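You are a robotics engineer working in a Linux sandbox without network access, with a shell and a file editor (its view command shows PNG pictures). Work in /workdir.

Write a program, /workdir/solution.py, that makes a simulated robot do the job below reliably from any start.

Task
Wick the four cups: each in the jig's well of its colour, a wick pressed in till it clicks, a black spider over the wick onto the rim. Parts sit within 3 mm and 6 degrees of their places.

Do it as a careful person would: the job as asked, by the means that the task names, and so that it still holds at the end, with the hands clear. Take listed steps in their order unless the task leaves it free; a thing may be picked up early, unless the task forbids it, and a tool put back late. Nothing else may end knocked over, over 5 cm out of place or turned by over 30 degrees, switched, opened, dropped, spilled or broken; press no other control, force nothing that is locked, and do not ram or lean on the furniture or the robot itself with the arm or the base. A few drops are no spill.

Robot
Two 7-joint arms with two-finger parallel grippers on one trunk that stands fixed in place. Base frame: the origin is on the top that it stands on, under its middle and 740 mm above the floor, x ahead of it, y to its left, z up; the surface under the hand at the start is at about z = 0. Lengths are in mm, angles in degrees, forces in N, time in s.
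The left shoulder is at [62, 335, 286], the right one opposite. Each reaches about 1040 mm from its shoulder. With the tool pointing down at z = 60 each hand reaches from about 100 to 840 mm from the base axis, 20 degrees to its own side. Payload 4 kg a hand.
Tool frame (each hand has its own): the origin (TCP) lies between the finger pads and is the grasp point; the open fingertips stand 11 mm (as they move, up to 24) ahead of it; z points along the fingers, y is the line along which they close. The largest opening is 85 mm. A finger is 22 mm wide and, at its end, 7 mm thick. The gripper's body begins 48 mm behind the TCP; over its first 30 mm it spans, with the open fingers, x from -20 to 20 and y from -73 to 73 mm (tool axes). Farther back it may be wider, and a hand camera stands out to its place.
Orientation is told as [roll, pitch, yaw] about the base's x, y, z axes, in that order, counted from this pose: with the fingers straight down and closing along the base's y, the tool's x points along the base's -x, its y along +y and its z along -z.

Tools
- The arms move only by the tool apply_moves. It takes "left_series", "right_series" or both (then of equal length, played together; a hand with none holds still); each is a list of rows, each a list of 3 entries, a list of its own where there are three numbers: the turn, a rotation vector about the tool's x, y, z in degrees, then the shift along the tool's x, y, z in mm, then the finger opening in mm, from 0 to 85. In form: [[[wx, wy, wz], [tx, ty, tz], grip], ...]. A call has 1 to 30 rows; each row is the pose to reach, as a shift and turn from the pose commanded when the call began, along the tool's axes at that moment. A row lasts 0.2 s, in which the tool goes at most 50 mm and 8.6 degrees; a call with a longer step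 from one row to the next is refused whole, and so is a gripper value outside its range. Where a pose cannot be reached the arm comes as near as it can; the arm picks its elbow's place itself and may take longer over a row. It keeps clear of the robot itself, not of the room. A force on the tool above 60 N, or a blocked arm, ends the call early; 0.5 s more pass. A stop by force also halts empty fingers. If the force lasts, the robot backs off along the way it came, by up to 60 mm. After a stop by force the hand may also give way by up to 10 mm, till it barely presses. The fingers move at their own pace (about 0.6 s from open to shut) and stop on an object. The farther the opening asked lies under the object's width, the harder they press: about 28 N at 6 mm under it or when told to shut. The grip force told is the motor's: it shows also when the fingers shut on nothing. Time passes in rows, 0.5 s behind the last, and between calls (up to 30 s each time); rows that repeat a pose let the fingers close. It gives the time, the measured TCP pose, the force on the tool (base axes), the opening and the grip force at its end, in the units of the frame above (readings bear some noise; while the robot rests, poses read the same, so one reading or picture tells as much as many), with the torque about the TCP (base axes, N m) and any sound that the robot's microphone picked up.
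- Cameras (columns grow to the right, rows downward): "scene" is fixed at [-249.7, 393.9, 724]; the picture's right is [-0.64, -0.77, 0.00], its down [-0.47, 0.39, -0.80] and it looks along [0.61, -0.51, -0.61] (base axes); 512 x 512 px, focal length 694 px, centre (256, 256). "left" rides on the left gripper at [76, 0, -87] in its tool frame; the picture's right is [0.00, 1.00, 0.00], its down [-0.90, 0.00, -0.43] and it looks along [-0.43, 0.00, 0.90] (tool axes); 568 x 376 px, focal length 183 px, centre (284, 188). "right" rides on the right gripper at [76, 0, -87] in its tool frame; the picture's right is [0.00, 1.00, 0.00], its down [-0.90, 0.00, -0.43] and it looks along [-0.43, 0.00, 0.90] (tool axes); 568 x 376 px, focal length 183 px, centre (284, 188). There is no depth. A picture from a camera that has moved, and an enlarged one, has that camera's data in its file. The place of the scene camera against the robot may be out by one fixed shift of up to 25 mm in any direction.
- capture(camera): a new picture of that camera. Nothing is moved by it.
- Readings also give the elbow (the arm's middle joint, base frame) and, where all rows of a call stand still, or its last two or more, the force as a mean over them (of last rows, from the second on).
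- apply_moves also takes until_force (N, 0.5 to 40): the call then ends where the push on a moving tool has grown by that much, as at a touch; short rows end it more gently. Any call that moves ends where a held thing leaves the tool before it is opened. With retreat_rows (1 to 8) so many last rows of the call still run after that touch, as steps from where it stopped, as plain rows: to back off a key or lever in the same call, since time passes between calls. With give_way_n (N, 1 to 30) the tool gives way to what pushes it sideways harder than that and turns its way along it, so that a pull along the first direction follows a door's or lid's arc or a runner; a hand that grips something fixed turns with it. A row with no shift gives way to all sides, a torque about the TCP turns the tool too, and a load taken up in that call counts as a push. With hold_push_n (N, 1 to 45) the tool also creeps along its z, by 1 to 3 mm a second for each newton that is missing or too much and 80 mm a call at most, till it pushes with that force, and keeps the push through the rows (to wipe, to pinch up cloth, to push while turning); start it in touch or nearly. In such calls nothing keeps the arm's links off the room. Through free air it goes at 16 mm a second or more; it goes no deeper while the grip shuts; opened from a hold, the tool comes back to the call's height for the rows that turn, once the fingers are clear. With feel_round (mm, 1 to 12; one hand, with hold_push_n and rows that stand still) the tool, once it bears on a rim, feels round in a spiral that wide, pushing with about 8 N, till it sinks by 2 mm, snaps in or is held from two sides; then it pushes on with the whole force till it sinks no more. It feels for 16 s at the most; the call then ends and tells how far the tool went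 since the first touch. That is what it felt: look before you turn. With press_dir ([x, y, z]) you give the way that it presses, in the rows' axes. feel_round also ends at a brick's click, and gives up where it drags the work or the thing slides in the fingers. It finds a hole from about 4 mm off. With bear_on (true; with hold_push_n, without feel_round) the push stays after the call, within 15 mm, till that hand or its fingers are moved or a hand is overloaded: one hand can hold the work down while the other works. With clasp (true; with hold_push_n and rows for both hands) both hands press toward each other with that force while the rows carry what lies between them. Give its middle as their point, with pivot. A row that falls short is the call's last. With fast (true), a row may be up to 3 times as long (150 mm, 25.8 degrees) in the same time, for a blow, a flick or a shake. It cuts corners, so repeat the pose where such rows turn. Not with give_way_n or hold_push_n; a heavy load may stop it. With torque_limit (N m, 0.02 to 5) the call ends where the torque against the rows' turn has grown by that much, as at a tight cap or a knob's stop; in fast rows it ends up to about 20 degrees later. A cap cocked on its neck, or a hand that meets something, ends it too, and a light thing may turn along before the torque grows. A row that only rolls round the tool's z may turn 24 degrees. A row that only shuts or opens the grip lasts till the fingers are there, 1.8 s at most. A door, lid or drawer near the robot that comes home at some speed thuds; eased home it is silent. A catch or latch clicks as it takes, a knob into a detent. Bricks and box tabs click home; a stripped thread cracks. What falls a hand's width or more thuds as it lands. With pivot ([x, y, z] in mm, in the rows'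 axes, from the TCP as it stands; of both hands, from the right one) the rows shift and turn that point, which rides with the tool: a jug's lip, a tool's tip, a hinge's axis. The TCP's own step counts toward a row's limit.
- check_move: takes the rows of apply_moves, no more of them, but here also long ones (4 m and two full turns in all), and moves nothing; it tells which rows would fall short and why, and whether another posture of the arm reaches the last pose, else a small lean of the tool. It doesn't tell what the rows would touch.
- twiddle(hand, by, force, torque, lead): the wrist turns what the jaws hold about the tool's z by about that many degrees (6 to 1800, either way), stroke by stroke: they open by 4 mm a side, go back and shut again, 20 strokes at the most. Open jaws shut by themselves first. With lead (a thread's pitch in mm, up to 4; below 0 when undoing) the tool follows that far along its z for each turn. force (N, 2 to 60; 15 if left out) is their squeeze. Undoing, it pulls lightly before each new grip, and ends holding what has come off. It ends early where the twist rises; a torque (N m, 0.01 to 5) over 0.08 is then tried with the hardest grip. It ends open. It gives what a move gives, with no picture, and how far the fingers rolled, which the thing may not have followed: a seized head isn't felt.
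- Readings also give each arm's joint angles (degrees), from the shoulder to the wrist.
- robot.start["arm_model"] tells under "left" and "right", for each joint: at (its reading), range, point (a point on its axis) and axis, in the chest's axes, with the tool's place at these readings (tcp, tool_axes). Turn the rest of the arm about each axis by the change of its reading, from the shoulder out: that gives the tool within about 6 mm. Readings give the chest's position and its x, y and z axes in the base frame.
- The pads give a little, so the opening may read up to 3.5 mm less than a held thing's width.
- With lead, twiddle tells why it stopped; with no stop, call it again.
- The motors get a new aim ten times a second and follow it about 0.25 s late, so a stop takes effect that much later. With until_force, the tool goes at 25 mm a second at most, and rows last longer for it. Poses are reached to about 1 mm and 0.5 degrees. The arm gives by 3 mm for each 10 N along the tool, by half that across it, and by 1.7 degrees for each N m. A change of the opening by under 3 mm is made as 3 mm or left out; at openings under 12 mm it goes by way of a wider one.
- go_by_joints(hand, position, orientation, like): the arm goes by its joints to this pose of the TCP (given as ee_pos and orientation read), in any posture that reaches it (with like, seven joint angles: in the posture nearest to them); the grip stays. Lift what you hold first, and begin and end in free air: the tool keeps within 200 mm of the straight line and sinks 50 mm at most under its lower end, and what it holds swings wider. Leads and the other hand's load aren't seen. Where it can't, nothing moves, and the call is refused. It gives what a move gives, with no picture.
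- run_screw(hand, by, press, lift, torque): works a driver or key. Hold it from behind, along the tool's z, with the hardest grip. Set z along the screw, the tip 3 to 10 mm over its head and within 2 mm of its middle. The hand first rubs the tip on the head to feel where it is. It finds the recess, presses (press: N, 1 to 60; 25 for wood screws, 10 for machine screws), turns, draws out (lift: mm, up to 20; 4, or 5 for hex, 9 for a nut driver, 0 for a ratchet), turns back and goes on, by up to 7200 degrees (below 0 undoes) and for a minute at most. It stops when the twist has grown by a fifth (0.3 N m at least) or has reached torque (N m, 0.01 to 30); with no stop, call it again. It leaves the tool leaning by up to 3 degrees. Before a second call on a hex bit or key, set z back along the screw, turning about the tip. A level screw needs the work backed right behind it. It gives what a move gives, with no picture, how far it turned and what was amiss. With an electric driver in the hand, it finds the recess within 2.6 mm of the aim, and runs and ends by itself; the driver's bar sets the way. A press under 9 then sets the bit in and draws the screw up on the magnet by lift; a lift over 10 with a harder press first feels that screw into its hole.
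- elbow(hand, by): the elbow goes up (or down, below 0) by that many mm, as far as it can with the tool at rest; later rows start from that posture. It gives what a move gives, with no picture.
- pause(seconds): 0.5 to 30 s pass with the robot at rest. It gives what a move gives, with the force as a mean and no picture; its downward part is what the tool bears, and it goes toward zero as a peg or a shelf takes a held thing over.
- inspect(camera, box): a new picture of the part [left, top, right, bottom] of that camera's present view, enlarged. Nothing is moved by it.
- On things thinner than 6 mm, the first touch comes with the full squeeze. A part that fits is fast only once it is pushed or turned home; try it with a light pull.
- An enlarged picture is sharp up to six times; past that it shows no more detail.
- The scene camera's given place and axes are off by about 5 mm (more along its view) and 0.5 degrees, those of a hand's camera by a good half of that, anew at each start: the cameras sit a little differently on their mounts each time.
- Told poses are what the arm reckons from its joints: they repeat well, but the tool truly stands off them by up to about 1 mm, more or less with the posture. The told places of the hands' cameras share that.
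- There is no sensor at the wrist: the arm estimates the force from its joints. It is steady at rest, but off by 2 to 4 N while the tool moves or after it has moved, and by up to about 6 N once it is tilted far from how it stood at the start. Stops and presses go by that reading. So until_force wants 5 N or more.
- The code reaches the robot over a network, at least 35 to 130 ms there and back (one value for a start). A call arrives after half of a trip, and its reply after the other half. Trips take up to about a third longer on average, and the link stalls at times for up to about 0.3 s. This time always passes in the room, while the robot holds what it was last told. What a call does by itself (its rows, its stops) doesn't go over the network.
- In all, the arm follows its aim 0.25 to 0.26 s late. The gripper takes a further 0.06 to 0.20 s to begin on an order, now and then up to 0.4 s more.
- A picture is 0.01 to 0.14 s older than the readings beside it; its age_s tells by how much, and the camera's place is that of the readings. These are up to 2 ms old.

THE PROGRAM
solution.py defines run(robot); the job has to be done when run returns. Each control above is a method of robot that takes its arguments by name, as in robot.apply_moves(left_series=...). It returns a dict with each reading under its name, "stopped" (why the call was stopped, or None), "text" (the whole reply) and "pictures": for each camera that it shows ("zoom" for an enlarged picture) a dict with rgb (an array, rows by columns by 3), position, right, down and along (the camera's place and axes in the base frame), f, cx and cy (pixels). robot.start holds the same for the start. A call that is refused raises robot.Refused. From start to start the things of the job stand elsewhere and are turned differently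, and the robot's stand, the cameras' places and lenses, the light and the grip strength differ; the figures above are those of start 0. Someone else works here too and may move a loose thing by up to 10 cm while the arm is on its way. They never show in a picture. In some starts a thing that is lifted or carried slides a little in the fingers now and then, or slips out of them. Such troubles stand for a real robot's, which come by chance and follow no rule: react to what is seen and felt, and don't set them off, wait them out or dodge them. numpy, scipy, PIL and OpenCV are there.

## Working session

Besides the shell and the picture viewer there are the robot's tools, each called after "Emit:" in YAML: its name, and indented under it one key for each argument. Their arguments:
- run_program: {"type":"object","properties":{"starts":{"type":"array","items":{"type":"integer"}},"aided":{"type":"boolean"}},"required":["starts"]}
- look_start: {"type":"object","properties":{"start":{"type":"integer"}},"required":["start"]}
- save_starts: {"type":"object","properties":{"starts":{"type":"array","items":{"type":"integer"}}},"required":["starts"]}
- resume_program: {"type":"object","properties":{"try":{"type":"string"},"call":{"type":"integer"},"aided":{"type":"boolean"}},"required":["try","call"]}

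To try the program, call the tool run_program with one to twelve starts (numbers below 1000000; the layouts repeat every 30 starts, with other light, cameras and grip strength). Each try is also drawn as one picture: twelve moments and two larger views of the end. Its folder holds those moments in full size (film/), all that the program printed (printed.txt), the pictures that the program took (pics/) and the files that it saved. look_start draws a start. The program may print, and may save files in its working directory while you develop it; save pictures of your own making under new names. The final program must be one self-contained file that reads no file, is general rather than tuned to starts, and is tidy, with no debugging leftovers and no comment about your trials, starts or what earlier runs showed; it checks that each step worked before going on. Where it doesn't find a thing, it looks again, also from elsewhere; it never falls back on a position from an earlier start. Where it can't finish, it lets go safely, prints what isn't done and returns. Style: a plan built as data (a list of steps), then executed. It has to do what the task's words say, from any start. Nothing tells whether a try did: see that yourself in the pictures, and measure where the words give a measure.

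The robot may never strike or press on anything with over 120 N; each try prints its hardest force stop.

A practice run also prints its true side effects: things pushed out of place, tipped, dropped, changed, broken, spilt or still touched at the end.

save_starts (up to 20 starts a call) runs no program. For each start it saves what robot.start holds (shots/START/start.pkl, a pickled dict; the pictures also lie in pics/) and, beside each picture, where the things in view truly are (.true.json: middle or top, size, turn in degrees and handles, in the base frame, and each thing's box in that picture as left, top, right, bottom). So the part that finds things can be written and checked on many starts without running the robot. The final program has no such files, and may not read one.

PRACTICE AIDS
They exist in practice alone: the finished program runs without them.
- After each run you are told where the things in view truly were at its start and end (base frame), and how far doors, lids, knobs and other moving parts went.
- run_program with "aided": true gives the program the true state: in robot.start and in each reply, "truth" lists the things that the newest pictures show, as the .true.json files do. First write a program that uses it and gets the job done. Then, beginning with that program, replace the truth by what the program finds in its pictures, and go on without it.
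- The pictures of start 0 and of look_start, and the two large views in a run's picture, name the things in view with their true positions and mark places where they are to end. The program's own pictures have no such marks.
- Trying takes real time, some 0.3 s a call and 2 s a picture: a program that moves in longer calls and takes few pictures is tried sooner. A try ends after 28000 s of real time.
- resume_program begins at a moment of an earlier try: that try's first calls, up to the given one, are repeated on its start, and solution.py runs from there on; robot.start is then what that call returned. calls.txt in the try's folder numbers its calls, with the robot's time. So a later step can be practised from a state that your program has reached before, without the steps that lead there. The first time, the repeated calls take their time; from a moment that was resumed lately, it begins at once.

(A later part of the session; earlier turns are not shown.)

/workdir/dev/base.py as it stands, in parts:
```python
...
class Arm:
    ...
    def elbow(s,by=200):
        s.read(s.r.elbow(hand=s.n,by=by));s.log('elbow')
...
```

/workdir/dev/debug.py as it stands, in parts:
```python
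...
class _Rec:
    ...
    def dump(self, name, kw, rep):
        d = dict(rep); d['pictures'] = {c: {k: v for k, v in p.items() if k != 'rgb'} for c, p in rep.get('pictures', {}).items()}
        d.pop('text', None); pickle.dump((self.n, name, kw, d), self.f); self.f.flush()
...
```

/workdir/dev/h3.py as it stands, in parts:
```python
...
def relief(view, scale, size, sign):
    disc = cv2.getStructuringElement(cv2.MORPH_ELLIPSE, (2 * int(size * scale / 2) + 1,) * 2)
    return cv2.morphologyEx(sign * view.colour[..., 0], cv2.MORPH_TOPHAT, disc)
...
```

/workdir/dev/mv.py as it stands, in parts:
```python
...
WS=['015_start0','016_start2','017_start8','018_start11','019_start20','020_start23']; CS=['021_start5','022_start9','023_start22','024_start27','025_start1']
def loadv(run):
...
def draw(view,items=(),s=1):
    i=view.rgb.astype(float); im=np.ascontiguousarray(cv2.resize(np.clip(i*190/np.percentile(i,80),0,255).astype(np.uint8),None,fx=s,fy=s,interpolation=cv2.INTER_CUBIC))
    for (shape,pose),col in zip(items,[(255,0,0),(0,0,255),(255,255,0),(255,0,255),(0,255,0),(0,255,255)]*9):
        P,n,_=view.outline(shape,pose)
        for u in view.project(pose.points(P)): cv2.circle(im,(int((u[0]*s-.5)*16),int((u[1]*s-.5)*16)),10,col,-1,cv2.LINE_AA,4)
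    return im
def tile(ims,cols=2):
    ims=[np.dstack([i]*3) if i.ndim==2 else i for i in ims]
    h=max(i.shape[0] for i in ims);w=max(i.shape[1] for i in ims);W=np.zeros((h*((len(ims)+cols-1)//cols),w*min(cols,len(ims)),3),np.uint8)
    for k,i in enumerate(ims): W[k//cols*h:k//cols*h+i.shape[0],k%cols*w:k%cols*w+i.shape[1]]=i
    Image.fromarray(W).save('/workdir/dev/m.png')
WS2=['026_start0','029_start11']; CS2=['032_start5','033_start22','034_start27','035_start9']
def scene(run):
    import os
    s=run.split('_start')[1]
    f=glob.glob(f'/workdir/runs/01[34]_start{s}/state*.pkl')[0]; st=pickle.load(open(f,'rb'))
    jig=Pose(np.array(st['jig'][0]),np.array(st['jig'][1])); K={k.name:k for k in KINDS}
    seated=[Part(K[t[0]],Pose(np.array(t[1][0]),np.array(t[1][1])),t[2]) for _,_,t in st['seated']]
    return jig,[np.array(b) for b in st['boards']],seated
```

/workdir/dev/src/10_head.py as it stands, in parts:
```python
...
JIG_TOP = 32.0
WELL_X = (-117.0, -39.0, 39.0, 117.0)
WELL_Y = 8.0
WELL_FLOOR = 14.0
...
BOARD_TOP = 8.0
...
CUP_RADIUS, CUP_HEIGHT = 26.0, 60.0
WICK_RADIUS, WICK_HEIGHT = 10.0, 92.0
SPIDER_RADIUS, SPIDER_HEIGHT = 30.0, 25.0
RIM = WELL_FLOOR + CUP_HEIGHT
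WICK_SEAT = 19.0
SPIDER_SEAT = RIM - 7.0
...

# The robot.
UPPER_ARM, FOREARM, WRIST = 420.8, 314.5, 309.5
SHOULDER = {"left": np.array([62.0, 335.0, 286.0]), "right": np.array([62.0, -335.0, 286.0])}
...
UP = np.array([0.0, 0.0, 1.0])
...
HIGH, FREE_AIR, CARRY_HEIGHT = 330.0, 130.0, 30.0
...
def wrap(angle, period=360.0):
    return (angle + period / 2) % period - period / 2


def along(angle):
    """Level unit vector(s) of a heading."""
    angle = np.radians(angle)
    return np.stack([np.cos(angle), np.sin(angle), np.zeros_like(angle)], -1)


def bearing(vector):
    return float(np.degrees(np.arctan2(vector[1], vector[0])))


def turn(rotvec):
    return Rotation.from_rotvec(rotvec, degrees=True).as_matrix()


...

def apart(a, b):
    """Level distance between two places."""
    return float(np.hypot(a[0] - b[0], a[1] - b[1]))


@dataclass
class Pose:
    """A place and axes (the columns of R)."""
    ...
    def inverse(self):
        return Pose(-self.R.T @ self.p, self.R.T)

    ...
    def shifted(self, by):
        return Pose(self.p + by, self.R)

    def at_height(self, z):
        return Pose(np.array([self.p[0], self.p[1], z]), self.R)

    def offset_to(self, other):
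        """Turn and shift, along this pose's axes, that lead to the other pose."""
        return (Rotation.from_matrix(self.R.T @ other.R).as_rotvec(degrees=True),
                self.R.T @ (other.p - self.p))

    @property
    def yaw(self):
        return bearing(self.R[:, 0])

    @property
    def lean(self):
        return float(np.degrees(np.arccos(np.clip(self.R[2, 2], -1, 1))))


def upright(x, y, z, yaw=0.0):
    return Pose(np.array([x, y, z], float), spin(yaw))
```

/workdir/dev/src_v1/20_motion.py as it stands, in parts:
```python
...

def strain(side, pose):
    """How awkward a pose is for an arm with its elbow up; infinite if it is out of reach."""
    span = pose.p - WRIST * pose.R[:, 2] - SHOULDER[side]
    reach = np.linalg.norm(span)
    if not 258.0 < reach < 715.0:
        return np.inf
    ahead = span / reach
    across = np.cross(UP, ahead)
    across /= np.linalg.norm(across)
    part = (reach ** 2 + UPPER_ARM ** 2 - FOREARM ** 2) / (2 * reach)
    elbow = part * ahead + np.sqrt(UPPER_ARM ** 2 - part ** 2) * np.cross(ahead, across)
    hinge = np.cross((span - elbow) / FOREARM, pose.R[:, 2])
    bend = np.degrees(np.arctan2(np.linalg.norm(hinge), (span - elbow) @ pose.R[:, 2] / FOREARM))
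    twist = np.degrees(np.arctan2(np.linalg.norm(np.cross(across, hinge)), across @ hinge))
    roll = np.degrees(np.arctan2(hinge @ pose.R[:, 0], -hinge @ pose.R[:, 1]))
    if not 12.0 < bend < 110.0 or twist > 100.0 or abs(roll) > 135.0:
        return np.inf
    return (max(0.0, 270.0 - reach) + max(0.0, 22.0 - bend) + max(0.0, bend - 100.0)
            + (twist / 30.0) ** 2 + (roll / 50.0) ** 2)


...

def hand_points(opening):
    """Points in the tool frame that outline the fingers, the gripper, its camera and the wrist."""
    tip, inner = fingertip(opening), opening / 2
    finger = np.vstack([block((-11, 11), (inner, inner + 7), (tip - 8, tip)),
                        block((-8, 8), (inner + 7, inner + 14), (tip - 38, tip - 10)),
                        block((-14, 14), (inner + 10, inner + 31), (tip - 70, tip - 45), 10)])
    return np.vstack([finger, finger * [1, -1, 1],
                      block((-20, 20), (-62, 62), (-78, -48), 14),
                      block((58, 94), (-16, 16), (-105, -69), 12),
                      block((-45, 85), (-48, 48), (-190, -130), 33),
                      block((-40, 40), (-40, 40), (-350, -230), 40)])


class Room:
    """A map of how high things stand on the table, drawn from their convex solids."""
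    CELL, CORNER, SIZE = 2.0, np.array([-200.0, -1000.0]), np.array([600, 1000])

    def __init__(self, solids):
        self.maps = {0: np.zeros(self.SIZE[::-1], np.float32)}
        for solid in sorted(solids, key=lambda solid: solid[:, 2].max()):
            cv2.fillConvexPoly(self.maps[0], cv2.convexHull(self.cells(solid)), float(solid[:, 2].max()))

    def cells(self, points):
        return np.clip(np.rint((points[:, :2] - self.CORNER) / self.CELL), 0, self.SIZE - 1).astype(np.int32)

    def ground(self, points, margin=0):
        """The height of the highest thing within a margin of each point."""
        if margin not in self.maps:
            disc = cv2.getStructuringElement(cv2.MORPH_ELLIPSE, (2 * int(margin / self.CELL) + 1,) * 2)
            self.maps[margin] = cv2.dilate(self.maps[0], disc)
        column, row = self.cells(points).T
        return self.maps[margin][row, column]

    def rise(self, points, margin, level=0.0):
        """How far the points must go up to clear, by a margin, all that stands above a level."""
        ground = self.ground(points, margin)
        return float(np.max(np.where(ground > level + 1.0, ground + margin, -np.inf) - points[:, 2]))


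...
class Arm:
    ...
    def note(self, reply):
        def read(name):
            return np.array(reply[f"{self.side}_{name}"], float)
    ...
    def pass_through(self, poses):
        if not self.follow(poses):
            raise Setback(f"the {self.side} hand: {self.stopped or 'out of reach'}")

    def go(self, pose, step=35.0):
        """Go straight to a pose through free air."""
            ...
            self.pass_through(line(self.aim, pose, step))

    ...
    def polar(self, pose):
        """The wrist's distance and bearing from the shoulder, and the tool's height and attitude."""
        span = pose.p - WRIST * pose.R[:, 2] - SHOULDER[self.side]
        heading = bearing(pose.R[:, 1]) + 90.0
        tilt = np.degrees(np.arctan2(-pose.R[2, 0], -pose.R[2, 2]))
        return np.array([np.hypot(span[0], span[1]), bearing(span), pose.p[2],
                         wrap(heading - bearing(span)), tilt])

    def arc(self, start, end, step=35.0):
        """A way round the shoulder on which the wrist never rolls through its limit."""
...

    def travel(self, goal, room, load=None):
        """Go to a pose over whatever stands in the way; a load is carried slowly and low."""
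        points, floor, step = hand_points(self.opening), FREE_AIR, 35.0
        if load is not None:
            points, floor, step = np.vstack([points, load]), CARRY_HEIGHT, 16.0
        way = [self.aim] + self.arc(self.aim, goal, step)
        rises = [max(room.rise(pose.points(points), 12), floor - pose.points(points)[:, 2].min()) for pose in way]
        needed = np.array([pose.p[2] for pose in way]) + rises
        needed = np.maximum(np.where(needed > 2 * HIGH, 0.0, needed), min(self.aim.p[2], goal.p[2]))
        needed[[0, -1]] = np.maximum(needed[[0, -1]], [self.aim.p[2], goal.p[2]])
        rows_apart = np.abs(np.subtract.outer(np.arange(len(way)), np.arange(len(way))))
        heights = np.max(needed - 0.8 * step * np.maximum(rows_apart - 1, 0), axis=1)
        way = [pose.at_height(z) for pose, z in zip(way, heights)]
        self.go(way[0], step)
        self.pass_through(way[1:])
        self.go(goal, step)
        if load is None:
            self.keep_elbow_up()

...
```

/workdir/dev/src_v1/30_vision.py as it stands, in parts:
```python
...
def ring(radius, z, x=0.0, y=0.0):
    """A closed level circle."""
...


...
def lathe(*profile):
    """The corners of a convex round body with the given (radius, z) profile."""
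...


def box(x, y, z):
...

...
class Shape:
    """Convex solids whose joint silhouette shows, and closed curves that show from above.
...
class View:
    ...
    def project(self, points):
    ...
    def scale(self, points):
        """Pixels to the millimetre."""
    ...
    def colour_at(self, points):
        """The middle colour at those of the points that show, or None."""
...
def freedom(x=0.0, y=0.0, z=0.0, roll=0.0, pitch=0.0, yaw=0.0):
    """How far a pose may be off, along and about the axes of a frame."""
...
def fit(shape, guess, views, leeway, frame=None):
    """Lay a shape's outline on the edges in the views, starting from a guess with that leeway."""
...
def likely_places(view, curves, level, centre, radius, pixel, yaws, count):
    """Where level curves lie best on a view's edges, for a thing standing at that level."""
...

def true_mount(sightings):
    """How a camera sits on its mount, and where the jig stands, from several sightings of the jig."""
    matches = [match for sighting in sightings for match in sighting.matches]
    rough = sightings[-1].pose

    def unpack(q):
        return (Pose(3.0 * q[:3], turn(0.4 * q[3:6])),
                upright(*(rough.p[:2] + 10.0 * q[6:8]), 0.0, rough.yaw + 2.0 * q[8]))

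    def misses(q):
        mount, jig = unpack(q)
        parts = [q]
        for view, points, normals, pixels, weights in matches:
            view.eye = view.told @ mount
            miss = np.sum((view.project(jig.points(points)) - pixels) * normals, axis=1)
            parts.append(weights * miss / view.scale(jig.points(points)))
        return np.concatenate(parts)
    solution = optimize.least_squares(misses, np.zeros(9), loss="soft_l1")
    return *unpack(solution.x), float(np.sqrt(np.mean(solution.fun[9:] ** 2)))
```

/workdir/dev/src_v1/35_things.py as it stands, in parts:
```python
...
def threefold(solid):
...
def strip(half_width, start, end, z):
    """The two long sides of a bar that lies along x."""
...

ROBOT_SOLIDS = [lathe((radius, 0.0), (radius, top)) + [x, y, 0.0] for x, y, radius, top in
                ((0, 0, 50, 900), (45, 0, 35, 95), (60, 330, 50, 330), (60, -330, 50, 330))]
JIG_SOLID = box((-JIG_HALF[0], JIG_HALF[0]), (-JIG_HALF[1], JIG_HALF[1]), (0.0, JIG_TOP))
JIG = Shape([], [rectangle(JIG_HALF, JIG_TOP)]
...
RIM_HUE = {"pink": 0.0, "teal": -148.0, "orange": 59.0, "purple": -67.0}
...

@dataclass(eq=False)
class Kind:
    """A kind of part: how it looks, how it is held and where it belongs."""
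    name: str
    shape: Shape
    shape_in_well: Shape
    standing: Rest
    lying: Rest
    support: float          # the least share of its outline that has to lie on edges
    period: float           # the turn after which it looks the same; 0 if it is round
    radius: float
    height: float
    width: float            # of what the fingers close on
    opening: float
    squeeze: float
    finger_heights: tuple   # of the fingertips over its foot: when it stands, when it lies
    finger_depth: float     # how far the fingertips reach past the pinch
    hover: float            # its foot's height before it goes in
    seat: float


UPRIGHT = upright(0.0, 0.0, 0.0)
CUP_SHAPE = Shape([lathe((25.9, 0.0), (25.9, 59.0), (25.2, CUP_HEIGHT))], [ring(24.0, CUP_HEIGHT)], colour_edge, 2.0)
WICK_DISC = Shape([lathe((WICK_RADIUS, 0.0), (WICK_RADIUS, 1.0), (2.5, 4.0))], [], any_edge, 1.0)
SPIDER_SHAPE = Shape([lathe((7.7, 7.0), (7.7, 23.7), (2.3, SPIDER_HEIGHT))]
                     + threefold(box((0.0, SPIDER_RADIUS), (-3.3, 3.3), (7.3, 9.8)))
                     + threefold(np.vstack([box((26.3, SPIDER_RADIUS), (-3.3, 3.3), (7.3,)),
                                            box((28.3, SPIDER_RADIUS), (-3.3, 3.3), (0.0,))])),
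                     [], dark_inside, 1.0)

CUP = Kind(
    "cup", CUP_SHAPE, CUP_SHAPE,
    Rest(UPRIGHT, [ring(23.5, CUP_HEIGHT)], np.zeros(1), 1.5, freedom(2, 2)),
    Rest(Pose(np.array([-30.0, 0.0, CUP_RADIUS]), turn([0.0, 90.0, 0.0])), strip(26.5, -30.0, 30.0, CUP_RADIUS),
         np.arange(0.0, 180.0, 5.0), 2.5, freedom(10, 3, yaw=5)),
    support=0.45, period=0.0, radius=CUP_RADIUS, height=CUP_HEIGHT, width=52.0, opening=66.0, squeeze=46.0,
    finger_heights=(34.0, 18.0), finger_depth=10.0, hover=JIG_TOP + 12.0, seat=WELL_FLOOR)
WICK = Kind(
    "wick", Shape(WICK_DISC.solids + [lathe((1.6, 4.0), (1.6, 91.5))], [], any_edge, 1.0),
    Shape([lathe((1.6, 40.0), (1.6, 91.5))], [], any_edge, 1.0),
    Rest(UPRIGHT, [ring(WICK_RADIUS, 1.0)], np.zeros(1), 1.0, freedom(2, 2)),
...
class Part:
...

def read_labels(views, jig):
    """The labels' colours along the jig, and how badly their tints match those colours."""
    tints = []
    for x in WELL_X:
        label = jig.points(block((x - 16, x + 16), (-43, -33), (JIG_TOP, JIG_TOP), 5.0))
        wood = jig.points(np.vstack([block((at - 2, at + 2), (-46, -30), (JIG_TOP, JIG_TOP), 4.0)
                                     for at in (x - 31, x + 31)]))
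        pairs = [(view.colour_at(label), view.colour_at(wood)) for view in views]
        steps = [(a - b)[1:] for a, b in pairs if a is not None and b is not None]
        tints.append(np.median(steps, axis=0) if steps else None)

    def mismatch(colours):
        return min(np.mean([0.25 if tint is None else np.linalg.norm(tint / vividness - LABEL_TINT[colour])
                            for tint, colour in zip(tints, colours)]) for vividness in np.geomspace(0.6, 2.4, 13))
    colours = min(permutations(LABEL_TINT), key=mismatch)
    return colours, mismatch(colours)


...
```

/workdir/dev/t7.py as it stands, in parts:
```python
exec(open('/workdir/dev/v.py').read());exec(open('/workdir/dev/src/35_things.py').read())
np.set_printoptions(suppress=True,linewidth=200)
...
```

```bash
cd /workdir; python3 - <<'EOF'
import re,glob
for d in sorted(glob.glob('runs/01[02]_*')):
    L=open(d+'/dev.log').read().split('\n'); kind=None; out=[]; w=None
    for l in L:
        m=re.search(r'measure (\w*) (\w+)@',l)
        if m: kind=m.group(2)
        m=re.search(r'take \w\[.*w([\d.]+)',l)
        if m: w=m.group(1)
        m=re.search(r'(p\d+) lower above ([-\d.]+)',l)
        if m and float(m.group(2))>(5 if kind=='wick' else 2.5): out.append(f'{m.group(1)}:{kind}-blocked{m.group(2)}')
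        if 'press False' in l: out.append('pressFalse')
        m=re.search(r'(p\d+) sits_right the spider.*well (None|.*yaw([-\d]+) lean).* seat .*yaw([-\d.]+)',l)
        if m:
            out.append(f'w{w}:'+('None@'+m.group(1) if m.group(2)=='None' else f'{(float(m.group(3))-float(m.group(4))+60)%120-60:.0f}'))
        m=re.search(r'(p\d+) sits_right the (cup|wick).*well None',l)
        if m: out.append(f'{m.group(2)}None@{m.group(1)}')
    print(d[5:],' '.join(out))
EOF
```

```text
010_start0 w15.1:0 w16.0:0 w15.1:1 w16.0:0
010_start16 w16.1:-0 w15.0:-1 w16.1:-0 w16.1:-0
010_start23 w16.0:0 w16.0:0 w15.2:3 w15.2:0
010_start25 w15.1:0 w15.1:1 w15.1:0 w16.1:0
010_start3 
010_start7 w15.3:-1 w16.0:0 w16.0:0 w15.6:-1
012_start101 w16.0:0 w15.1:1 w15.1:1 w15.1:0 w15.1:-1 w15.1:0 w15.1:0 w15.1:0
012_start104 w15.1:1 w15.6:0 w15.6:None@p582 w15.6:None@p586 w15.6:None@p589 w15.1:1 w16.1:0 w16.1:1 w16.1:0 w16.1:0 w16.1:0
012_start105 p189:cup-blocked15.4 p201:cup-blocked15.5 p295:wick-blocked19.0
012_start106 w15.9:-0 w15.3:-1 w15.9:-0 w15.3:None@p563 w15.3:None@p567 w15.3:None@p570 w15.9:-0 w15.9:None@p617 w15.9:-0 w15.9:-1 w15.9:1 w15.9:-0
012_start108 w15.1:1 w15.1:1 w15.9:1 w15.1:-0 w15.1:1 w15.1:1 w15.1:-0 w15.1:-0
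012_start109 w15.8:-0 w15.8:-0 w15.2:-0 w15.2:-0 w15.2:-0 w15.2:-0 w15.2:-0 w15.2:-0
012_start111 w16.0:-0 w15.2:-1 w15.2:None@p497 w15.2:None@p500 w15.2:None@p503 w14.8:-1 w15.2:None@p577 w15.2:None@p580 w15.2:None@p583 w16.0:-0 w16.0:-0 w16.0:-0 w16.0:-1 w16.0:-0
012_start17 w15.8:-1 w15.1:-2 w15.8:None@p531 w15.8:None@p534 w15.8:None@p537 p573:spider-blocked17.2 p585:spider-blocked17.5 p596:spider-blocked17.6 p644:spider-blocked18.6 p656:spider-blocked18.5 p668:spider-blocked18.1 p711:spider-blocked17.8 p720:spider-blocked17.7 p732:spider-blocked17.4 w15.1:None@p797 w15.1:None@p800 w15.1:None@p803 w15.1:None@p840 w15.1:None@p843 w15.1:None@p846 w14.8:0 w14.8:-1 w14.8:-1 w14.8:0 w15.1:None@p932 w15.1:None@p935 w15.1:None@p938 w15.1:None@p978 w15.1:None@p981 w15.1:None@p984 w15.8:-1 w15.8:-1 w15.8:-2 w15.8:0 w15.8:0
012_start20 w15.2:-0 w15.2:-0 w16.1:None@p532 w16.1:None@p535 w16.1:None@p538 w15.2:1 w15.2:-0 w15.2:-0 w15.2:-0 w15.2:1 w15.2:-0
012_start26 w15.5:0 w16.1:0 w15.5:0 w15.2:-0 w15.2:0 w15.2:0 w15.2:0 w15.2:-0
012_start29 w15.2:-0 w15.2:-1 w15.9:-0 w15.6:1 w15.6:-0 w15.6:-1 w15.6:-0 w15.6:-0
012_start3 w15.3:-0 w15.3:2 w15.3:1 w15.3:1 w15.3:-0 w15.3:2 w15.3:1 w15.3:1
```

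```bash
cd /workdir; python3 - <<'EOF'
def sub(p, a, b, n=1):
    s=open(p).read(); assert s.count(a)>=1, (p,a); open(p,'w').write(s.replace(a,b) if n==0 else s.replace(a,b,n))
def between(p, a, b, new):
    s=open(p).read(); i=s.index(a); j=s.index(b,i) if b else len(s); open(p,'w').write(s[:i]+new+s[j:])

# ---- head
p='dev/src/10_head.py'
sub(p,'''def apart(a, b):''','''def angle_between(a, b):
    """Of two unit vectors."""
    return float(np.degrees(np.arccos(np.clip(a @ b, -1.0, 1.0))))


def apart(a, b):''')
sub(p,'''        return float(np.degrees(np.arccos(np.clip(self.R[2, 2], -1, 1))))''','''        return angle_between(self.R[:, 2], UP)''')
sub(p,'''# The robot.
''','''# How far the hands may go beyond the boards, ahead and to the sides; there may be walls farther out.
MARGIN_AHEAD, MARGIN_ASIDE = 255.0, 215.0

# The robot.
''')

# ---- motion
p='dev/src/20_motion.py'
between(p,'def strain(','    ahead = span / reach','''def to_wrist(side, pose):
    return pose.p - WRIST * pose.R[:, 2] - SHOULDER[side]


def least_height(side, pose):
    """How high the tool has to be for the wrist to keep its distance from the shoulder."""
    x, y, z = to_wrist(side, pose)
    lack = 264.0 ** 2 - x ** 2 - y ** 2
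    return pose.p[2] - z + np.sqrt(lack) if lack > 0 else -np.inf


def strain(side, pose):
    """How awkward a pose is for an arm with its elbow up; infinite if it is out of reach."""
    span = to_wrist(side, pose)
    reach, radius = np.linalg.norm(span), np.hypot(span[0], span[1])
    if np.hypot(radius, max(span[2], 0.0)) < 258.0 or reach > 715.0:
        return np.inf
''')
sub(p,'''    return (max(0.0, 270.0 - reach) + max(0.0, 22.0 - bend) + max(0.0, bend - 100.0)
            + (twist / 30.0) ** 2 + (roll / 50.0) ** 2)''','''    excesses = (270.0 - reach, 0.2 * (200.0 - radius), 22.0 - bend, bend - 100.0)
    return sum(max(0.0, excess) for excess in excesses) + (twist / 30.0) ** 2 + (roll / 50.0) ** 2''')
between(p,'class Room:','    def cells(','''class Room:
    """A map of how high things stand on the table, drawn from convex solids and the floors of hollows."""
    CELL, CORNER, SIZE = 2.0, np.array([-200.0, -1000.0]), np.array([600, 1000])

    def __init__(self, solids, hollows=()):
        self.maps = {0: np.zeros(self.SIZE[::-1], np.float32)}
        for solid in sorted(solids, key=lambda solid: solid[:, 2].max()) + list(hollows):
            cv2.fillConvexPoly(self.maps[0], cv2.convexHull(self.cells(solid)), float(solid[:, 2].max()))

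''')
between(p,'    def cells(','    def rise(','''    def cells(self, points):
        return np.clip(np.rint((points[..., :2] - self.CORNER) / self.CELL), 0, self.SIZE - 1).astype(np.int32)

    def ground(self, points, margin=0):
        """The height of the highest thing within a margin of each point; for a margin below 0, of the lowest."""
        if margin not in self.maps:
            spread = cv2.dilate if margin > 0 else cv2.erode
            self.maps[margin] = spread(self.maps[0], disc(abs(margin) / self.CELL))
        cells = self.cells(points)
        return self.maps[margin][cells[..., 1], cells[..., 0]]

''')
sub(p,'''def hand_points(opening):''','''def disc(radius):
    return cv2.getStructuringElement(cv2.MORPH_ELLIPSE, (2 * int(radius) + 1,) * 2)


def hand_points(opening):''')
sub(p,'''        return float(np.max(np.where(ground > level + 1.0, ground + margin, -np.inf) - points[:, 2]))''',
'''        return float(np.max(np.where(ground > level, ground + margin, -np.inf) - points[:, 2]))''')
sub(p,"        span = pose.p - WRIST * pose.R[:, 2] - SHOULDER[self.side]\n        heading","        span = to_wrist(self.side, pose)\n        heading")
between(p,'    def travel(',None,'''    def manages(self, start, end):
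        """Whether the way from one pose to another lies within reach."""
        way = self.arc(start.shifted(UP * 50.0), end.shifted(UP * 50.0), 60.0)
        return all(strain(self.side, pose.at_height(max(pose.p[2], least_height(self.side, pose)))) < np.inf
                   for pose in way)

    def travel(self, goal, room):
        """Go to a pose over whatever stands in the way; a held part is carried slowly and low."""
        points, floor, step = hand_points(self.opening), FREE_AIR, 35.0
        if self.holds:
            points, floor, step = np.vstack([points, self.holds.corners]), CARRY_HEIGHT, 16.0

        def height(pose):
            placed = pose.points(points)
            rise = max(room.rise(placed, 12), floor - placed[:, 2].min())
            return max(pose.p[2] + rise, least_height(self.side, pose), min(self.aim.p[2], goal.p[2]))
        way = [self.aim] + self.arc(self.aim, goal, step)
        needed = np.array([height(pose) for pose in way])
        needed[[0, -1]] = np.maximum(needed[[0, -1]], [self.aim.p[2], goal.p[2]])
        rows_apart = np.abs(np.subtract.outer(np.arange(len(way)), np.arange(len(way))))
        heights = np.max(needed - 0.8 * step * np.maximum(rows_apart - 1, 0), axis=1)
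        way = [pose.at_height(z) for pose, z in zip(way, heights)]
        self.go(way[0], step)
        self.pass_through(way[1:])
        self.keep_elbow_up()
        self.go(goal, step)

    def keep_elbow_up(self):
        aside = np.cross(along(bearing(to_wrist(self.side, self.pose))), self.elbow - SHOULDER[self.side])[2]
        if abs(aside) > 110.0:
            self.note(self.robot.elbow(hand=self.side, by=120.0))
            self.aim = self.pose
''')

# ---- vision
p='dev/src/30_vision.py'
sub(p,'''def true_mount(sightings):''','''def relief(view, radius, sign):
    """How much brighter (sign 1) or darker (sign -1) each pixel is than what lies within a radius of it."""
    return cv2.morphologyEx(sign * view.colour[..., 0], cv2.MORPH_TOPHAT, disc(radius))


def pale_line(view, scale):
    return relief(view, 4.5 * scale, 1.0) / 0.15


def dark_bar(view, scale):
    return relief(view, 13.0 * scale, -1.0) / 0.55


def painted_rim(view, scale):
    change = cv2.morphologyEx(view.colour[..., 1:], cv2.MORPH_GRADIENT, np.ones((3, 3), np.uint8))
    return np.maximum(pale_line(view, scale), np.linalg.norm(change, axis=-1) / 0.12)


@dataclass
class Skeleton:
    """Points of a thing that stand out in a filtered picture (core), points beside it that do not (halo),
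    and points that it can rest on (feet)."""
    likeness: callable
    core: np.ndarray
    halo: np.ndarray
    feet: np.ndarray


def likely_poses(skeleton, views, centre, radius, room):
    """Poses around a place, the likeliest first, in which a thing rests on something and matches all views."""
    rng, middle, images = np.random.default_rng(0), skeleton.core.mean(0), []
    for view in views:
        image = np.where(view.open > 0, np.minimum(skeleton.likeness(view, view.scale(centre)), 1.0), 0.3)
        image[[0, -1]] = image[:, [0, -1]] = 0.3
        images.append(cv2.GaussianBlur(image.astype(np.float32), (0, 0), 0.8))

    def likeness(points):
        pixels = [np.clip(view.project(points), 0, view.size - 1).astype(int) for view in views]
        return np.mean([image[at[..., 1], at[..., 0]] for image, at in zip(images, pixels)], axis=0)

    def merit(R, p):
        core, halo, feet = ((points - middle) @ R.transpose(0, 2, 1) + p[:, None]
                            for points in (skeleton.core, skeleton.halo, skeleton.feet))
        sunk = np.max(room.ground(feet, -2) - feet[..., 2], axis=1)
        afloat = np.min(feet[..., 2] - room.ground(feet, 4), axis=1)
        return (likeness(core).mean(1) - 0.6 * likeness(halo).sum(1) / max(1, len(skeleton.halo))
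                - 0.03 * np.maximum(np.maximum(sunk, afloat) - 3.0, 0.0) - (R[:, 2, 2] < -0.7))
    spots = rng.uniform([*centre[:2] - radius, 0.0], [*centre[:2] + radius, 115.0], (1000000, 3))
    spots = spots[np.argsort(-likeness(spots))[:int(55 * radius)]].repeat(20, axis=0)
    R = Rotation.from_quat(rng.normal(size=(len(spots), 4))).as_matrix()
    p = spots - np.einsum("nij,nj->ni", R, rng.choice(skeleton.core, len(R)) - middle)
    merits = np.concatenate([merit(*batch) for batch in zip(np.array_split(R, 10), np.array_split(p, 10))])
    for keep, spread in ((2000, 2.0), (800, 1.5), (300, 1.0), (100, 0.5)):
        order = np.argsort(-merits)
        _, firsts = np.unique(np.rint(np.c_[p / 10.0, 1.5 * R[:, :, 2]][order]), axis=0, return_index=True)
        best = order[np.sort(firsts)[:keep]]
        R, p, merits = R[best], p[best], merits[best]
        for _ in range(24000 // keep):
            step = spread * rng.normal(size=(2, len(R), 3)) * rng.random((2, len(R), 1))
            new_R, new_p = turn(5.0 * step[0]) @ R, p + 2.5 * step[1]
            new_merits = merit(new_R, new_p)
            better = new_merits > merits
            R[better], p[better], merits[better] = new_R[better], new_p[better], new_merits[better]
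    return [Pose(p[k] - R[k] @ middle, R[k]) for k in np.argsort(-merits)]


def true_mount(sightings):''')

# ---- things
p='dev/src/35_things.py'
between(p,'ROBOT_SOLIDS =','JIG_SOLID =','''ROBOT_SOLIDS = [lathe((radius, 0.0), (radius, top)) + [x, y, 0.0] for x, y, radius, top in
                ((0, 0, 50, 900), (45, 0, 35, 95), (60, 330, 50, 330), (60, -330, 50, 330))]
''')
between(p,'@dataclass\nclass Rest:','@dataclass(eq=False)\nclass Part:','''@dataclass(eq=False)
class Kind:
    """A kind of part: how it looks, how it is held and where it belongs."""
    name: str
    shape: Shape
    shape_in_well: Shape
    skeleton: Skeleton
    top_view: list          # its edges as they show from above when it stands
    pixel: float            # the size of the details in them
    support: float          # the least share of its outline that has to lie on edges
    period: float           # the turn after which it looks the same; 0 if it is round
    radius: float
    height: float
    width: float            # of what the fingers close on
    shaft: tuple            # the heights between which it has that width
    opening: float
    squeeze: float
    finger_heights: tuple   # of the fingertips over its foot, the best first
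    finger_depth: float     # how far the fingertips reach past the pinch
    hover: float            # its foot's height before it goes in
    seat: float


CUP_SHAPE = Shape([lathe((25.9, 0.0), (25.9, 59.0), (25.2, CUP_HEIGHT))], [ring(24.0, CUP_HEIGHT)], colour_edge, 2.0)
CUP = Kind(
    "cup", CUP_SHAPE, CUP_SHAPE,
    Skeleton(painted_rim, core=np.vstack([lathe((25.0, CUP_HEIGHT))[::2], lathe((25.5, 0.0))[::4]]),
             halo=np.zeros((0, 3)), feet=lathe(*((25.9, z) for z in (0.0, 20.0, 40.0, CUP_HEIGHT)))[::4]),
    [ring(23.5, CUP_HEIGHT)], pixel=1.5, support=0.45, period=0.0, radius=CUP_RADIUS, height=CUP_HEIGHT,
    width=52.0, shaft=(4.0, 56.0), opening=66.0, squeeze=46.0, finger_heights=(34.0, 18.0, 42.0), finger_depth=10.0,
    hover=JIG_TOP + 12.0, seat=WELL_FLOOR)

WICK_DISC = Shape([lathe((WICK_RADIUS, 0.0), (WICK_RADIUS, 1.0), (2.5, 4.0))], [], any_edge, 1.0)
WICK_ROD = np.linspace(5.0 * UP, 90.0 * UP, 16)
WICK = Kind(
    "wick", Shape(WICK_DISC.solids + [lathe((1.6, 4.0), (1.6, 91.5))], [], any_edge, 1.0),
    Shape([lathe((1.6, 40.0), (1.6, 91.5))], [], any_edge, 1.0),
    Skeleton(pale_line, core=WICK_ROD, halo=np.zeros((0, 3)),
             feet=np.vstack([WICK_ROD, lathe((WICK_RADIUS, 0.0))[::5]])),
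    [ring(WICK_RADIUS, 1.0)], pixel=1.0, support=0.55, period=0.0, radius=WICK_RADIUS, height=WICK_HEIGHT,
    width=3.0, shaft=(10.0, 88.0), opening=24.0, squeeze=0.0, finger_heights=(64.0, 26.0, 45.0, 10.0, 74.0),
    finger_depth=14.0, hover=RIM + 12.0, seat=WICK_SEAT)

SPIDER_SHAPE = Shape([lathe((7.7, 7.0), (7.7, 23.7), (2.3, SPIDER_HEIGHT))]
                     + threefold(box((0.0, SPIDER_RADIUS), (-3.3, 3.3), (7.3, 9.8)))
                     + threefold(np.vstack([box((26.3, SPIDER_RADIUS), (-3.3, 3.3), (7.3,)),
                                            box((28.3, SPIDER_RADIUS), (-3.3, 3.3), (0.0,))])),
                     [], dark_inside, 1.0)
SPIDER_LEG = np.vstack([box((12, 18, 24, 28.5), (0,), (8.5,)), box((4,), (0,), (12, 21)), [29, 0, 2]])
SPIDER = Kind(
    "spider", SPIDER_SHAPE, SPIDER_SHAPE,
    Skeleton(dark_bar, core=np.vstack(threefold(SPIDER_LEG)),
             halo=np.vstack(threefold(np.vstack([box((18, 27), (-8, 8), (8.5,)), [14, 0, 19], [36, 0, 8]]))),
             feet=np.vstack(threefold(SPIDER_LEG * [1.0, 1.0, 1.15] - 2.0 * UP) + [lathe((7.7, 23.7))[::7]])),
    [leg for side in strip(3.6, 8.0, SPIDER_RADIUS, 9.0) for leg in threefold(side)],
    pixel=1.2, support=0.52, period=120.0, radius=SPIDER_RADIUS, height=SPIDER_HEIGHT,
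    width=15.4, shaft=(10.0, 24.0), opening=30.0, squeeze=8.0, finger_heights=(12.0,), finger_depth=4.0,
    hover=WICK_SEAT + WICK_HEIGHT + 12.0, seat=SPIDER_SEAT)

KINDS = (CUP, WICK, SPIDER)


''')
between(p,'    @property\n    def lies(self):','def read_labels(','''    @property
    def lies(self):
        return self.pose.lean > 50.0

    @property
    def stands_free(self):
        """Whether it stands upright on the table or on a board."""
        return self.pose.lean < 4.0 and self.level < BOARD_TOP + 3.0

    @property
    def shaft(self):
        """Points a millimetre apart on the stretch of its axis by which it can be held."""
        return self.pose.points(np.arange(*self.kind.shaft)[:, None] * UP)

    def overlaps(self, other):
        gaps = np.linalg.norm(self.shaft[::3, None] - other.shaft[::3], axis=-1)
        return self.kind is other.kind and gaps.min() < 5.0 + 0.6 * self.kind.width


# ---------------------------------------------------------------- recognising

def hue_step(view, pose, points, others):
    """How the hue at some points of a thing differs from that at others; zero if they do not show."""
    colours = [view.colour_at(pose.points(spots)) for spots in (points, others)]
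    return np.zeros(2) if any(colour is None for colour in colours) else (colours[0] - colours[1])[1:]


def cup_colour(views, pose):
    """The colour of a cup; None if it has none, or if its mouth and its bottom show the wrong way round."""
    middle, around = lathe((12.0, 20.0), (12.0, 40.0)), lathe((48.0, -15.0), (48.0, 75.0))
    mouth, bottom = lathe((20.0, CUP_HEIGHT), (14.0, CUP_HEIGHT)), lathe((12.0, 0.0), (6.0, 0.0))
    steps = []
    for view in views:
        eye = pose.inverse().points(view.eye.p)
        facing = (eye[2] - CUP_HEIGHT / 2) / np.linalg.norm(eye)
        paint = hue_step(view, pose, middle, around)
        if pose.lean < 50.0 or facing > 0.8:
            steps.append(hue_step(view, pose, ring(25.0, 59.7), mouth))
            continue
        bare = np.linalg.norm(hue_step(view, pose, middle, mouth if facing > 0 else bottom))
        if 0.4 < abs(facing) < 0.8 and (bare > 0.5 * np.linalg.norm(paint)) != (facing > 0):
            return None
        steps.append(paint)
    step = max(steps, key=np.linalg.norm)
    if np.linalg.norm(step) < 0.04:
        return None
    return min(RIM_HUE, key=lambda name: abs(wrap(RIM_HUE[name] - bearing(step))))


def recognise(kind, views, guess, leeway, frame=None, shape=None, strictness=1.0):
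    """The part of that kind which the views show near a guessed pose, or None."""
    sighting = fit(shape or kind.shape, guess, views, leeway, frame)
    if sighting.support < strictness * kind.support or sighting.seen < 0.25:
        return None
    part = Part(kind, sighting.pose, support=sighting.support)
    if kind is CUP:
        part.colour = cup_colour(views, part.pose)
        return part if part.colour else None
    if kind is WICK and shape is None:
        disc_support = fit(WICK_DISC, part.pose, views, freedom(0.3, 0.3)).support
        part.support = 0.7 * part.support + 0.3 * disc_support
        return part if disc_support > 0.45 * strictness ** 2 else None
    return part


def distinct(parts):
    """The best supported of those sightings that overlap, the best first."""
    kept = []
    for part in sorted(filter(None, parts), key=lambda part: -part.support):
        if not any(part.overlaps(other) for other in kept):
            kept.append(part)
    return kept


def standing_parts(kind, view, centre, radius):
    """Rough sightings, in one view, of parts that stand on the table or a board around a place."""
    yaws, found = np.arange(0.0, kind.period or 1.0, 6.0), []
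    for place in likely_places(view, kind.top_view, BOARD_TOP / 2, centre, radius, kind.pixel, yaws, 10):
        sighting = fit(kind.shape, place, [view], freedom(2, 2, 1, yaw=5.0 if kind.period else 0.0))
        if sighting.support > 0.7 * kind.support and sighting.seen > 0.25:
            found.append(Part(kind, sighting.pose, support=sighting.support))
    return distinct(found)


def fallen_parts(kind, views, centre, radius, room, strictness):
    """Sightings, in views from several sides, of parts that rest in any way around a place."""
    guesses, found = [], []
    for pose in likely_poses(kind.skeleton, views, centre, radius, room):
        guess = Part(kind, pose)
        if len(guesses) < 14 and all(np.linalg.norm(guess.middle - other.middle) > 12.0
                                     or angle_between(pose.R[:, 2], other.pose.R[:, 2]) > 25.0 for other in guesses):
            guesses.append(guess)
    for guess in guesses:
        flipped = guess.pose @ Pose(UP * kind.height, turn([180.0, 0.0, 0.0]))
        for pose in (guess.pose, flipped) if guess.lies and not kind.period else (guess.pose,):
            leeway = freedom(3, 3, 6, 6, 6, 8.0 if kind.period else 0.0)
            found.append(recognise(kind, views, pose, leeway, Pose(guess.middle, pose.R), strictness=strictness))
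    return distinct(found)


''')
EOF
cat > dev/h4.py <<'EOF'
exec(open('/workdir/dev/mv.py').read())
NAME={'cup':'candle cup','wick':'stiff wick','spider':'wick spider'}
kind={k.name:k for k in KINDS}[sys.argv[1]]
ims=[]; keep={}
for run in sys.argv[2:]:
    run=[r for r in WS+CS+WS2+CS2 if r.startswith(run)][0]
    res,truth=loadv(run); jig,boards,seated=scene(run)
    hollows=[jig.points(ring(24,WICK_SEAT,x,WELL_Y) if seated else ring(30,WELL_FLOOR,x,WELL_Y)) for x in WELL_X]
    room=Room(boards+[jig.points(JIG_SOLID)]+[s for p in seated for s in p.solids],hollows)
    T=[np.array(t['centre']) for t in truth if t['name']==NAME[kind.name]]
    for centre,views in res:
        t0=time.time();found=fallen_parts(kind,views,centre,150,room,0.6)
        d=lambda p:min(np.linalg.norm(p.middle-t) for t in T)
        print(run[:3],len(views),f'{time.time()-t0:.0f}s n{sum(np.abs(t-centre)[:2].max()<150 for t in T)}|',' | '.join(f'{(p.colour or "")[:2]}{p.support:.2f} L{p.pose.lean:.0f} d{d(p):.0f}' for p in found[:6]))
        keep.setdefault(run,[]).extend((p.pose.p,p.pose.R,p.colour,p.support) for p in found if d(p)<(8.5 if kind is SPIDER else 4))
        if centre is res[0][0]: ims+=[draw(v,[(kind.shape,p.pose) for p in found[:4]]) for v in views[:3]]
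tile(ims,3); pickle.dump(keep,open(f'/workdir/dev/found_{kind.name}.pkl','wb'))
EOF
python3 dev/h4.py cup 032 033 034 035 021 022 023 024 025 > /tmp/c.txt 2>&1 & python3 dev/h4.py spider 026 029 015 016 017 018 019 020;  wait; cat /tmp/c.txt; python3 dev/h4.py wick 026 029 015 016 017 018 019 020
```

```text
026 4 6s n4| 0.57 L1 d6 | 0.57 L5 d6 | 0.45 L9 d7 | 0.38 L2 d8
026 4 6s n2| 0.42 L10 d8 | 0.34 L14 d10
029 4 6s n2| 0.70 L1 d5 | 0.63 L1 d6 | 0.61 L1 d5 | 0.34 L1 d10
029 4 6s n1| 0.33 L143 d6
015 3 5s n4| 0.59 L1 d6 | 0.57 L6 d6 | 0.37 L8 d9
015 3 6s n2| 0.64 L6 d7 | 0.43 L19 d8 | 0.41 L19 d9
016 3 4s n4| 0.74 L1 d8 | 0.33 L66 d19 | 0.32 L61 d19
016 3 5s n3| 
017 3 5s n3| 0.75 L125 d8 | 0.62 L44 d7 | 0.50 L162 d6
017 3 5s n3| 0.64 L43 d7
018 3 5s n2| 0.76 L1 d6 | 0.75 L1 d5 | 0.75 L0 d5 | 0.40 L3 d9
018 3 5s n1| 0.41 L8 d9
019 3 5s n2| 0.74 L1 d8 | 0.74 L1 d7
019 3 5s n2| 0.70 L0 d8 | 0.70 L0 d7
020 3 5s n4| 0.61 L2 d5 | 0.43 L1 d5 | 0.34 L36 d10
020 3 6s n3| 0.47 L1 d6 | 0.43 L18 d6 | 0.32 L24 d6
032 4 6s n4| pi0.54 L89 d1 | or0.53 L13 d2 | te0.49 L2 d1 | pu0.48 L0 d2
032 4 7s n3| pu0.55 L0 d2 | te0.46 L0 d1
033 4 6s n4| or0.59 L90 d0 | te0.58 L1 d1 | pu0.52 L1 d1 | pi0.50 L0 d2
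033 4 6s n3| te0.54 L1 d1 | pu0.52 L1 d1 | pi0.44 L2 d1 | te0.31 L101 d71
034 4 6s n4| te0.65 L68 d2 | pu0.51 L0 d1 | pi0.49 L1 d3
034 4 6s n1| or0.65 L90 d2 | pu0.49 L1 d2 | or0.35 L111 d61
035 4 6s n4| pu0.52 L1 d1 | or0.52 L1 d2 | te0.51 L1 d1 | or0.31 L103 d88
035 4 7s n2| pu0.58 L1 d2
021 3 5s n4| pi0.60 L90 d1 | or0.60 L13 d2 | pu0.54 L2 d4 | te0.45 L13 d8
021 3 4s n3| pu0.55 L1 d2 | te0.47 L1 d3 | te0.33 L81 d186
022 3 5s n4| pu0.59 L1 d2 | or0.56 L2 d3 | te0.52 L1 d1
022 3 5s n2| pu0.57 L1 d6 | or0.56 L1 d4 | te0.34 L112 d54 | te0.29 L112 d205 | or0.29 L77 d83
023 3 6s n4| or0.62 L90 d1 | pu0.57 L0 d4 | te0.55 L0 d1 | pi0.45 L5 d4
023 3 5s n3| pu0.59 L0 d2 | or0.55 L90 d1 | te0.55 L1 d0 | te0.37 L118 d37 | te0.30 L69 d76
024 3 6s n4| te0.74 L67 d2 | pu0.55 L1 d1 | pi0.52 L2 d5
024 3 5s n1| or0.54 L90 d1
025 3 4s n4| te0.61 L1 d2 | pu0.58 L1 d1 | or0.57 L1 d1 | pi0.52 L1 d4 | te0.31 L107 d91
025 3 4s n3| te0.59 L0 d1 | or0.55 L1 d3 | or0.40 L78 d39 | or0.37 L78 d60
026 4 7s n4| 0.69 L74 d2
026 4 5s n4| 0.65 L73 d2 | 0.43 L30 d7
029 4 5s n3| 0.72 L116 d1 | 0.69 L95 d2 | 0.62 L90 d2
029 4 5s n3| 0.70 L116 d1 | 0.70 L95 d2 | 0.62 L91 d1 | 0.50 L27 d1
015 3 4s n4| 0.69 L0 d1 | 0.34 L13 d15 | 0.33 L10 d58
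015 3 4s n4| 0.66 L73 d2 | 0.39 L28 d4 | 0.34 L34 d29
016 3 5s n4| 0.74 L94 d2 | 0.64 L96 d6 | 0.63 L95 d2
016 3 4s n4| 0.78 L95 d1 | 0.73 L95 d1 | 0.47 L34 d42 | 0.39 L48 d176 | 0.38 L136 d195
017 3 5s n3| 0.76 L96 d1 | 0.71 L100 d0 | 0.68 L95 d0
017 3 4s n4| 0.77 L100 d2 | 0.68 L95 d1 | 0.64 L95 d2 | 0.63 L95 d1
018 3 4s n3| 0.75 L116 d1 | 0.75 L89 d1 | 0.70 L96 d3
018 3 4s n3| 0.73 L94 d2 | 0.68 L117 d1 | 0.64 L92 d2 | 0.52 L24 d5 | 0.30 L36 d123
019 3 4s n4| 0.75 L97 d1 | 0.39 L123 d11
019 3 4s n4| 0.75 L94 d1 | 0.61 L97 d9 | 0.35 L43 d45 | 0.33 L53 d40
020 3 4s n4| 0.76 L0 d2 | 0.72 L0 d2 | 0.63 L86 d2 | 0.58 L87 d5 | 0.42 L32 d53
020 3 4s n4| 0.64 L85 d1 | 0.62 L97 d9 | 0.42 L13 d4 | 0.33 L34 d66
```

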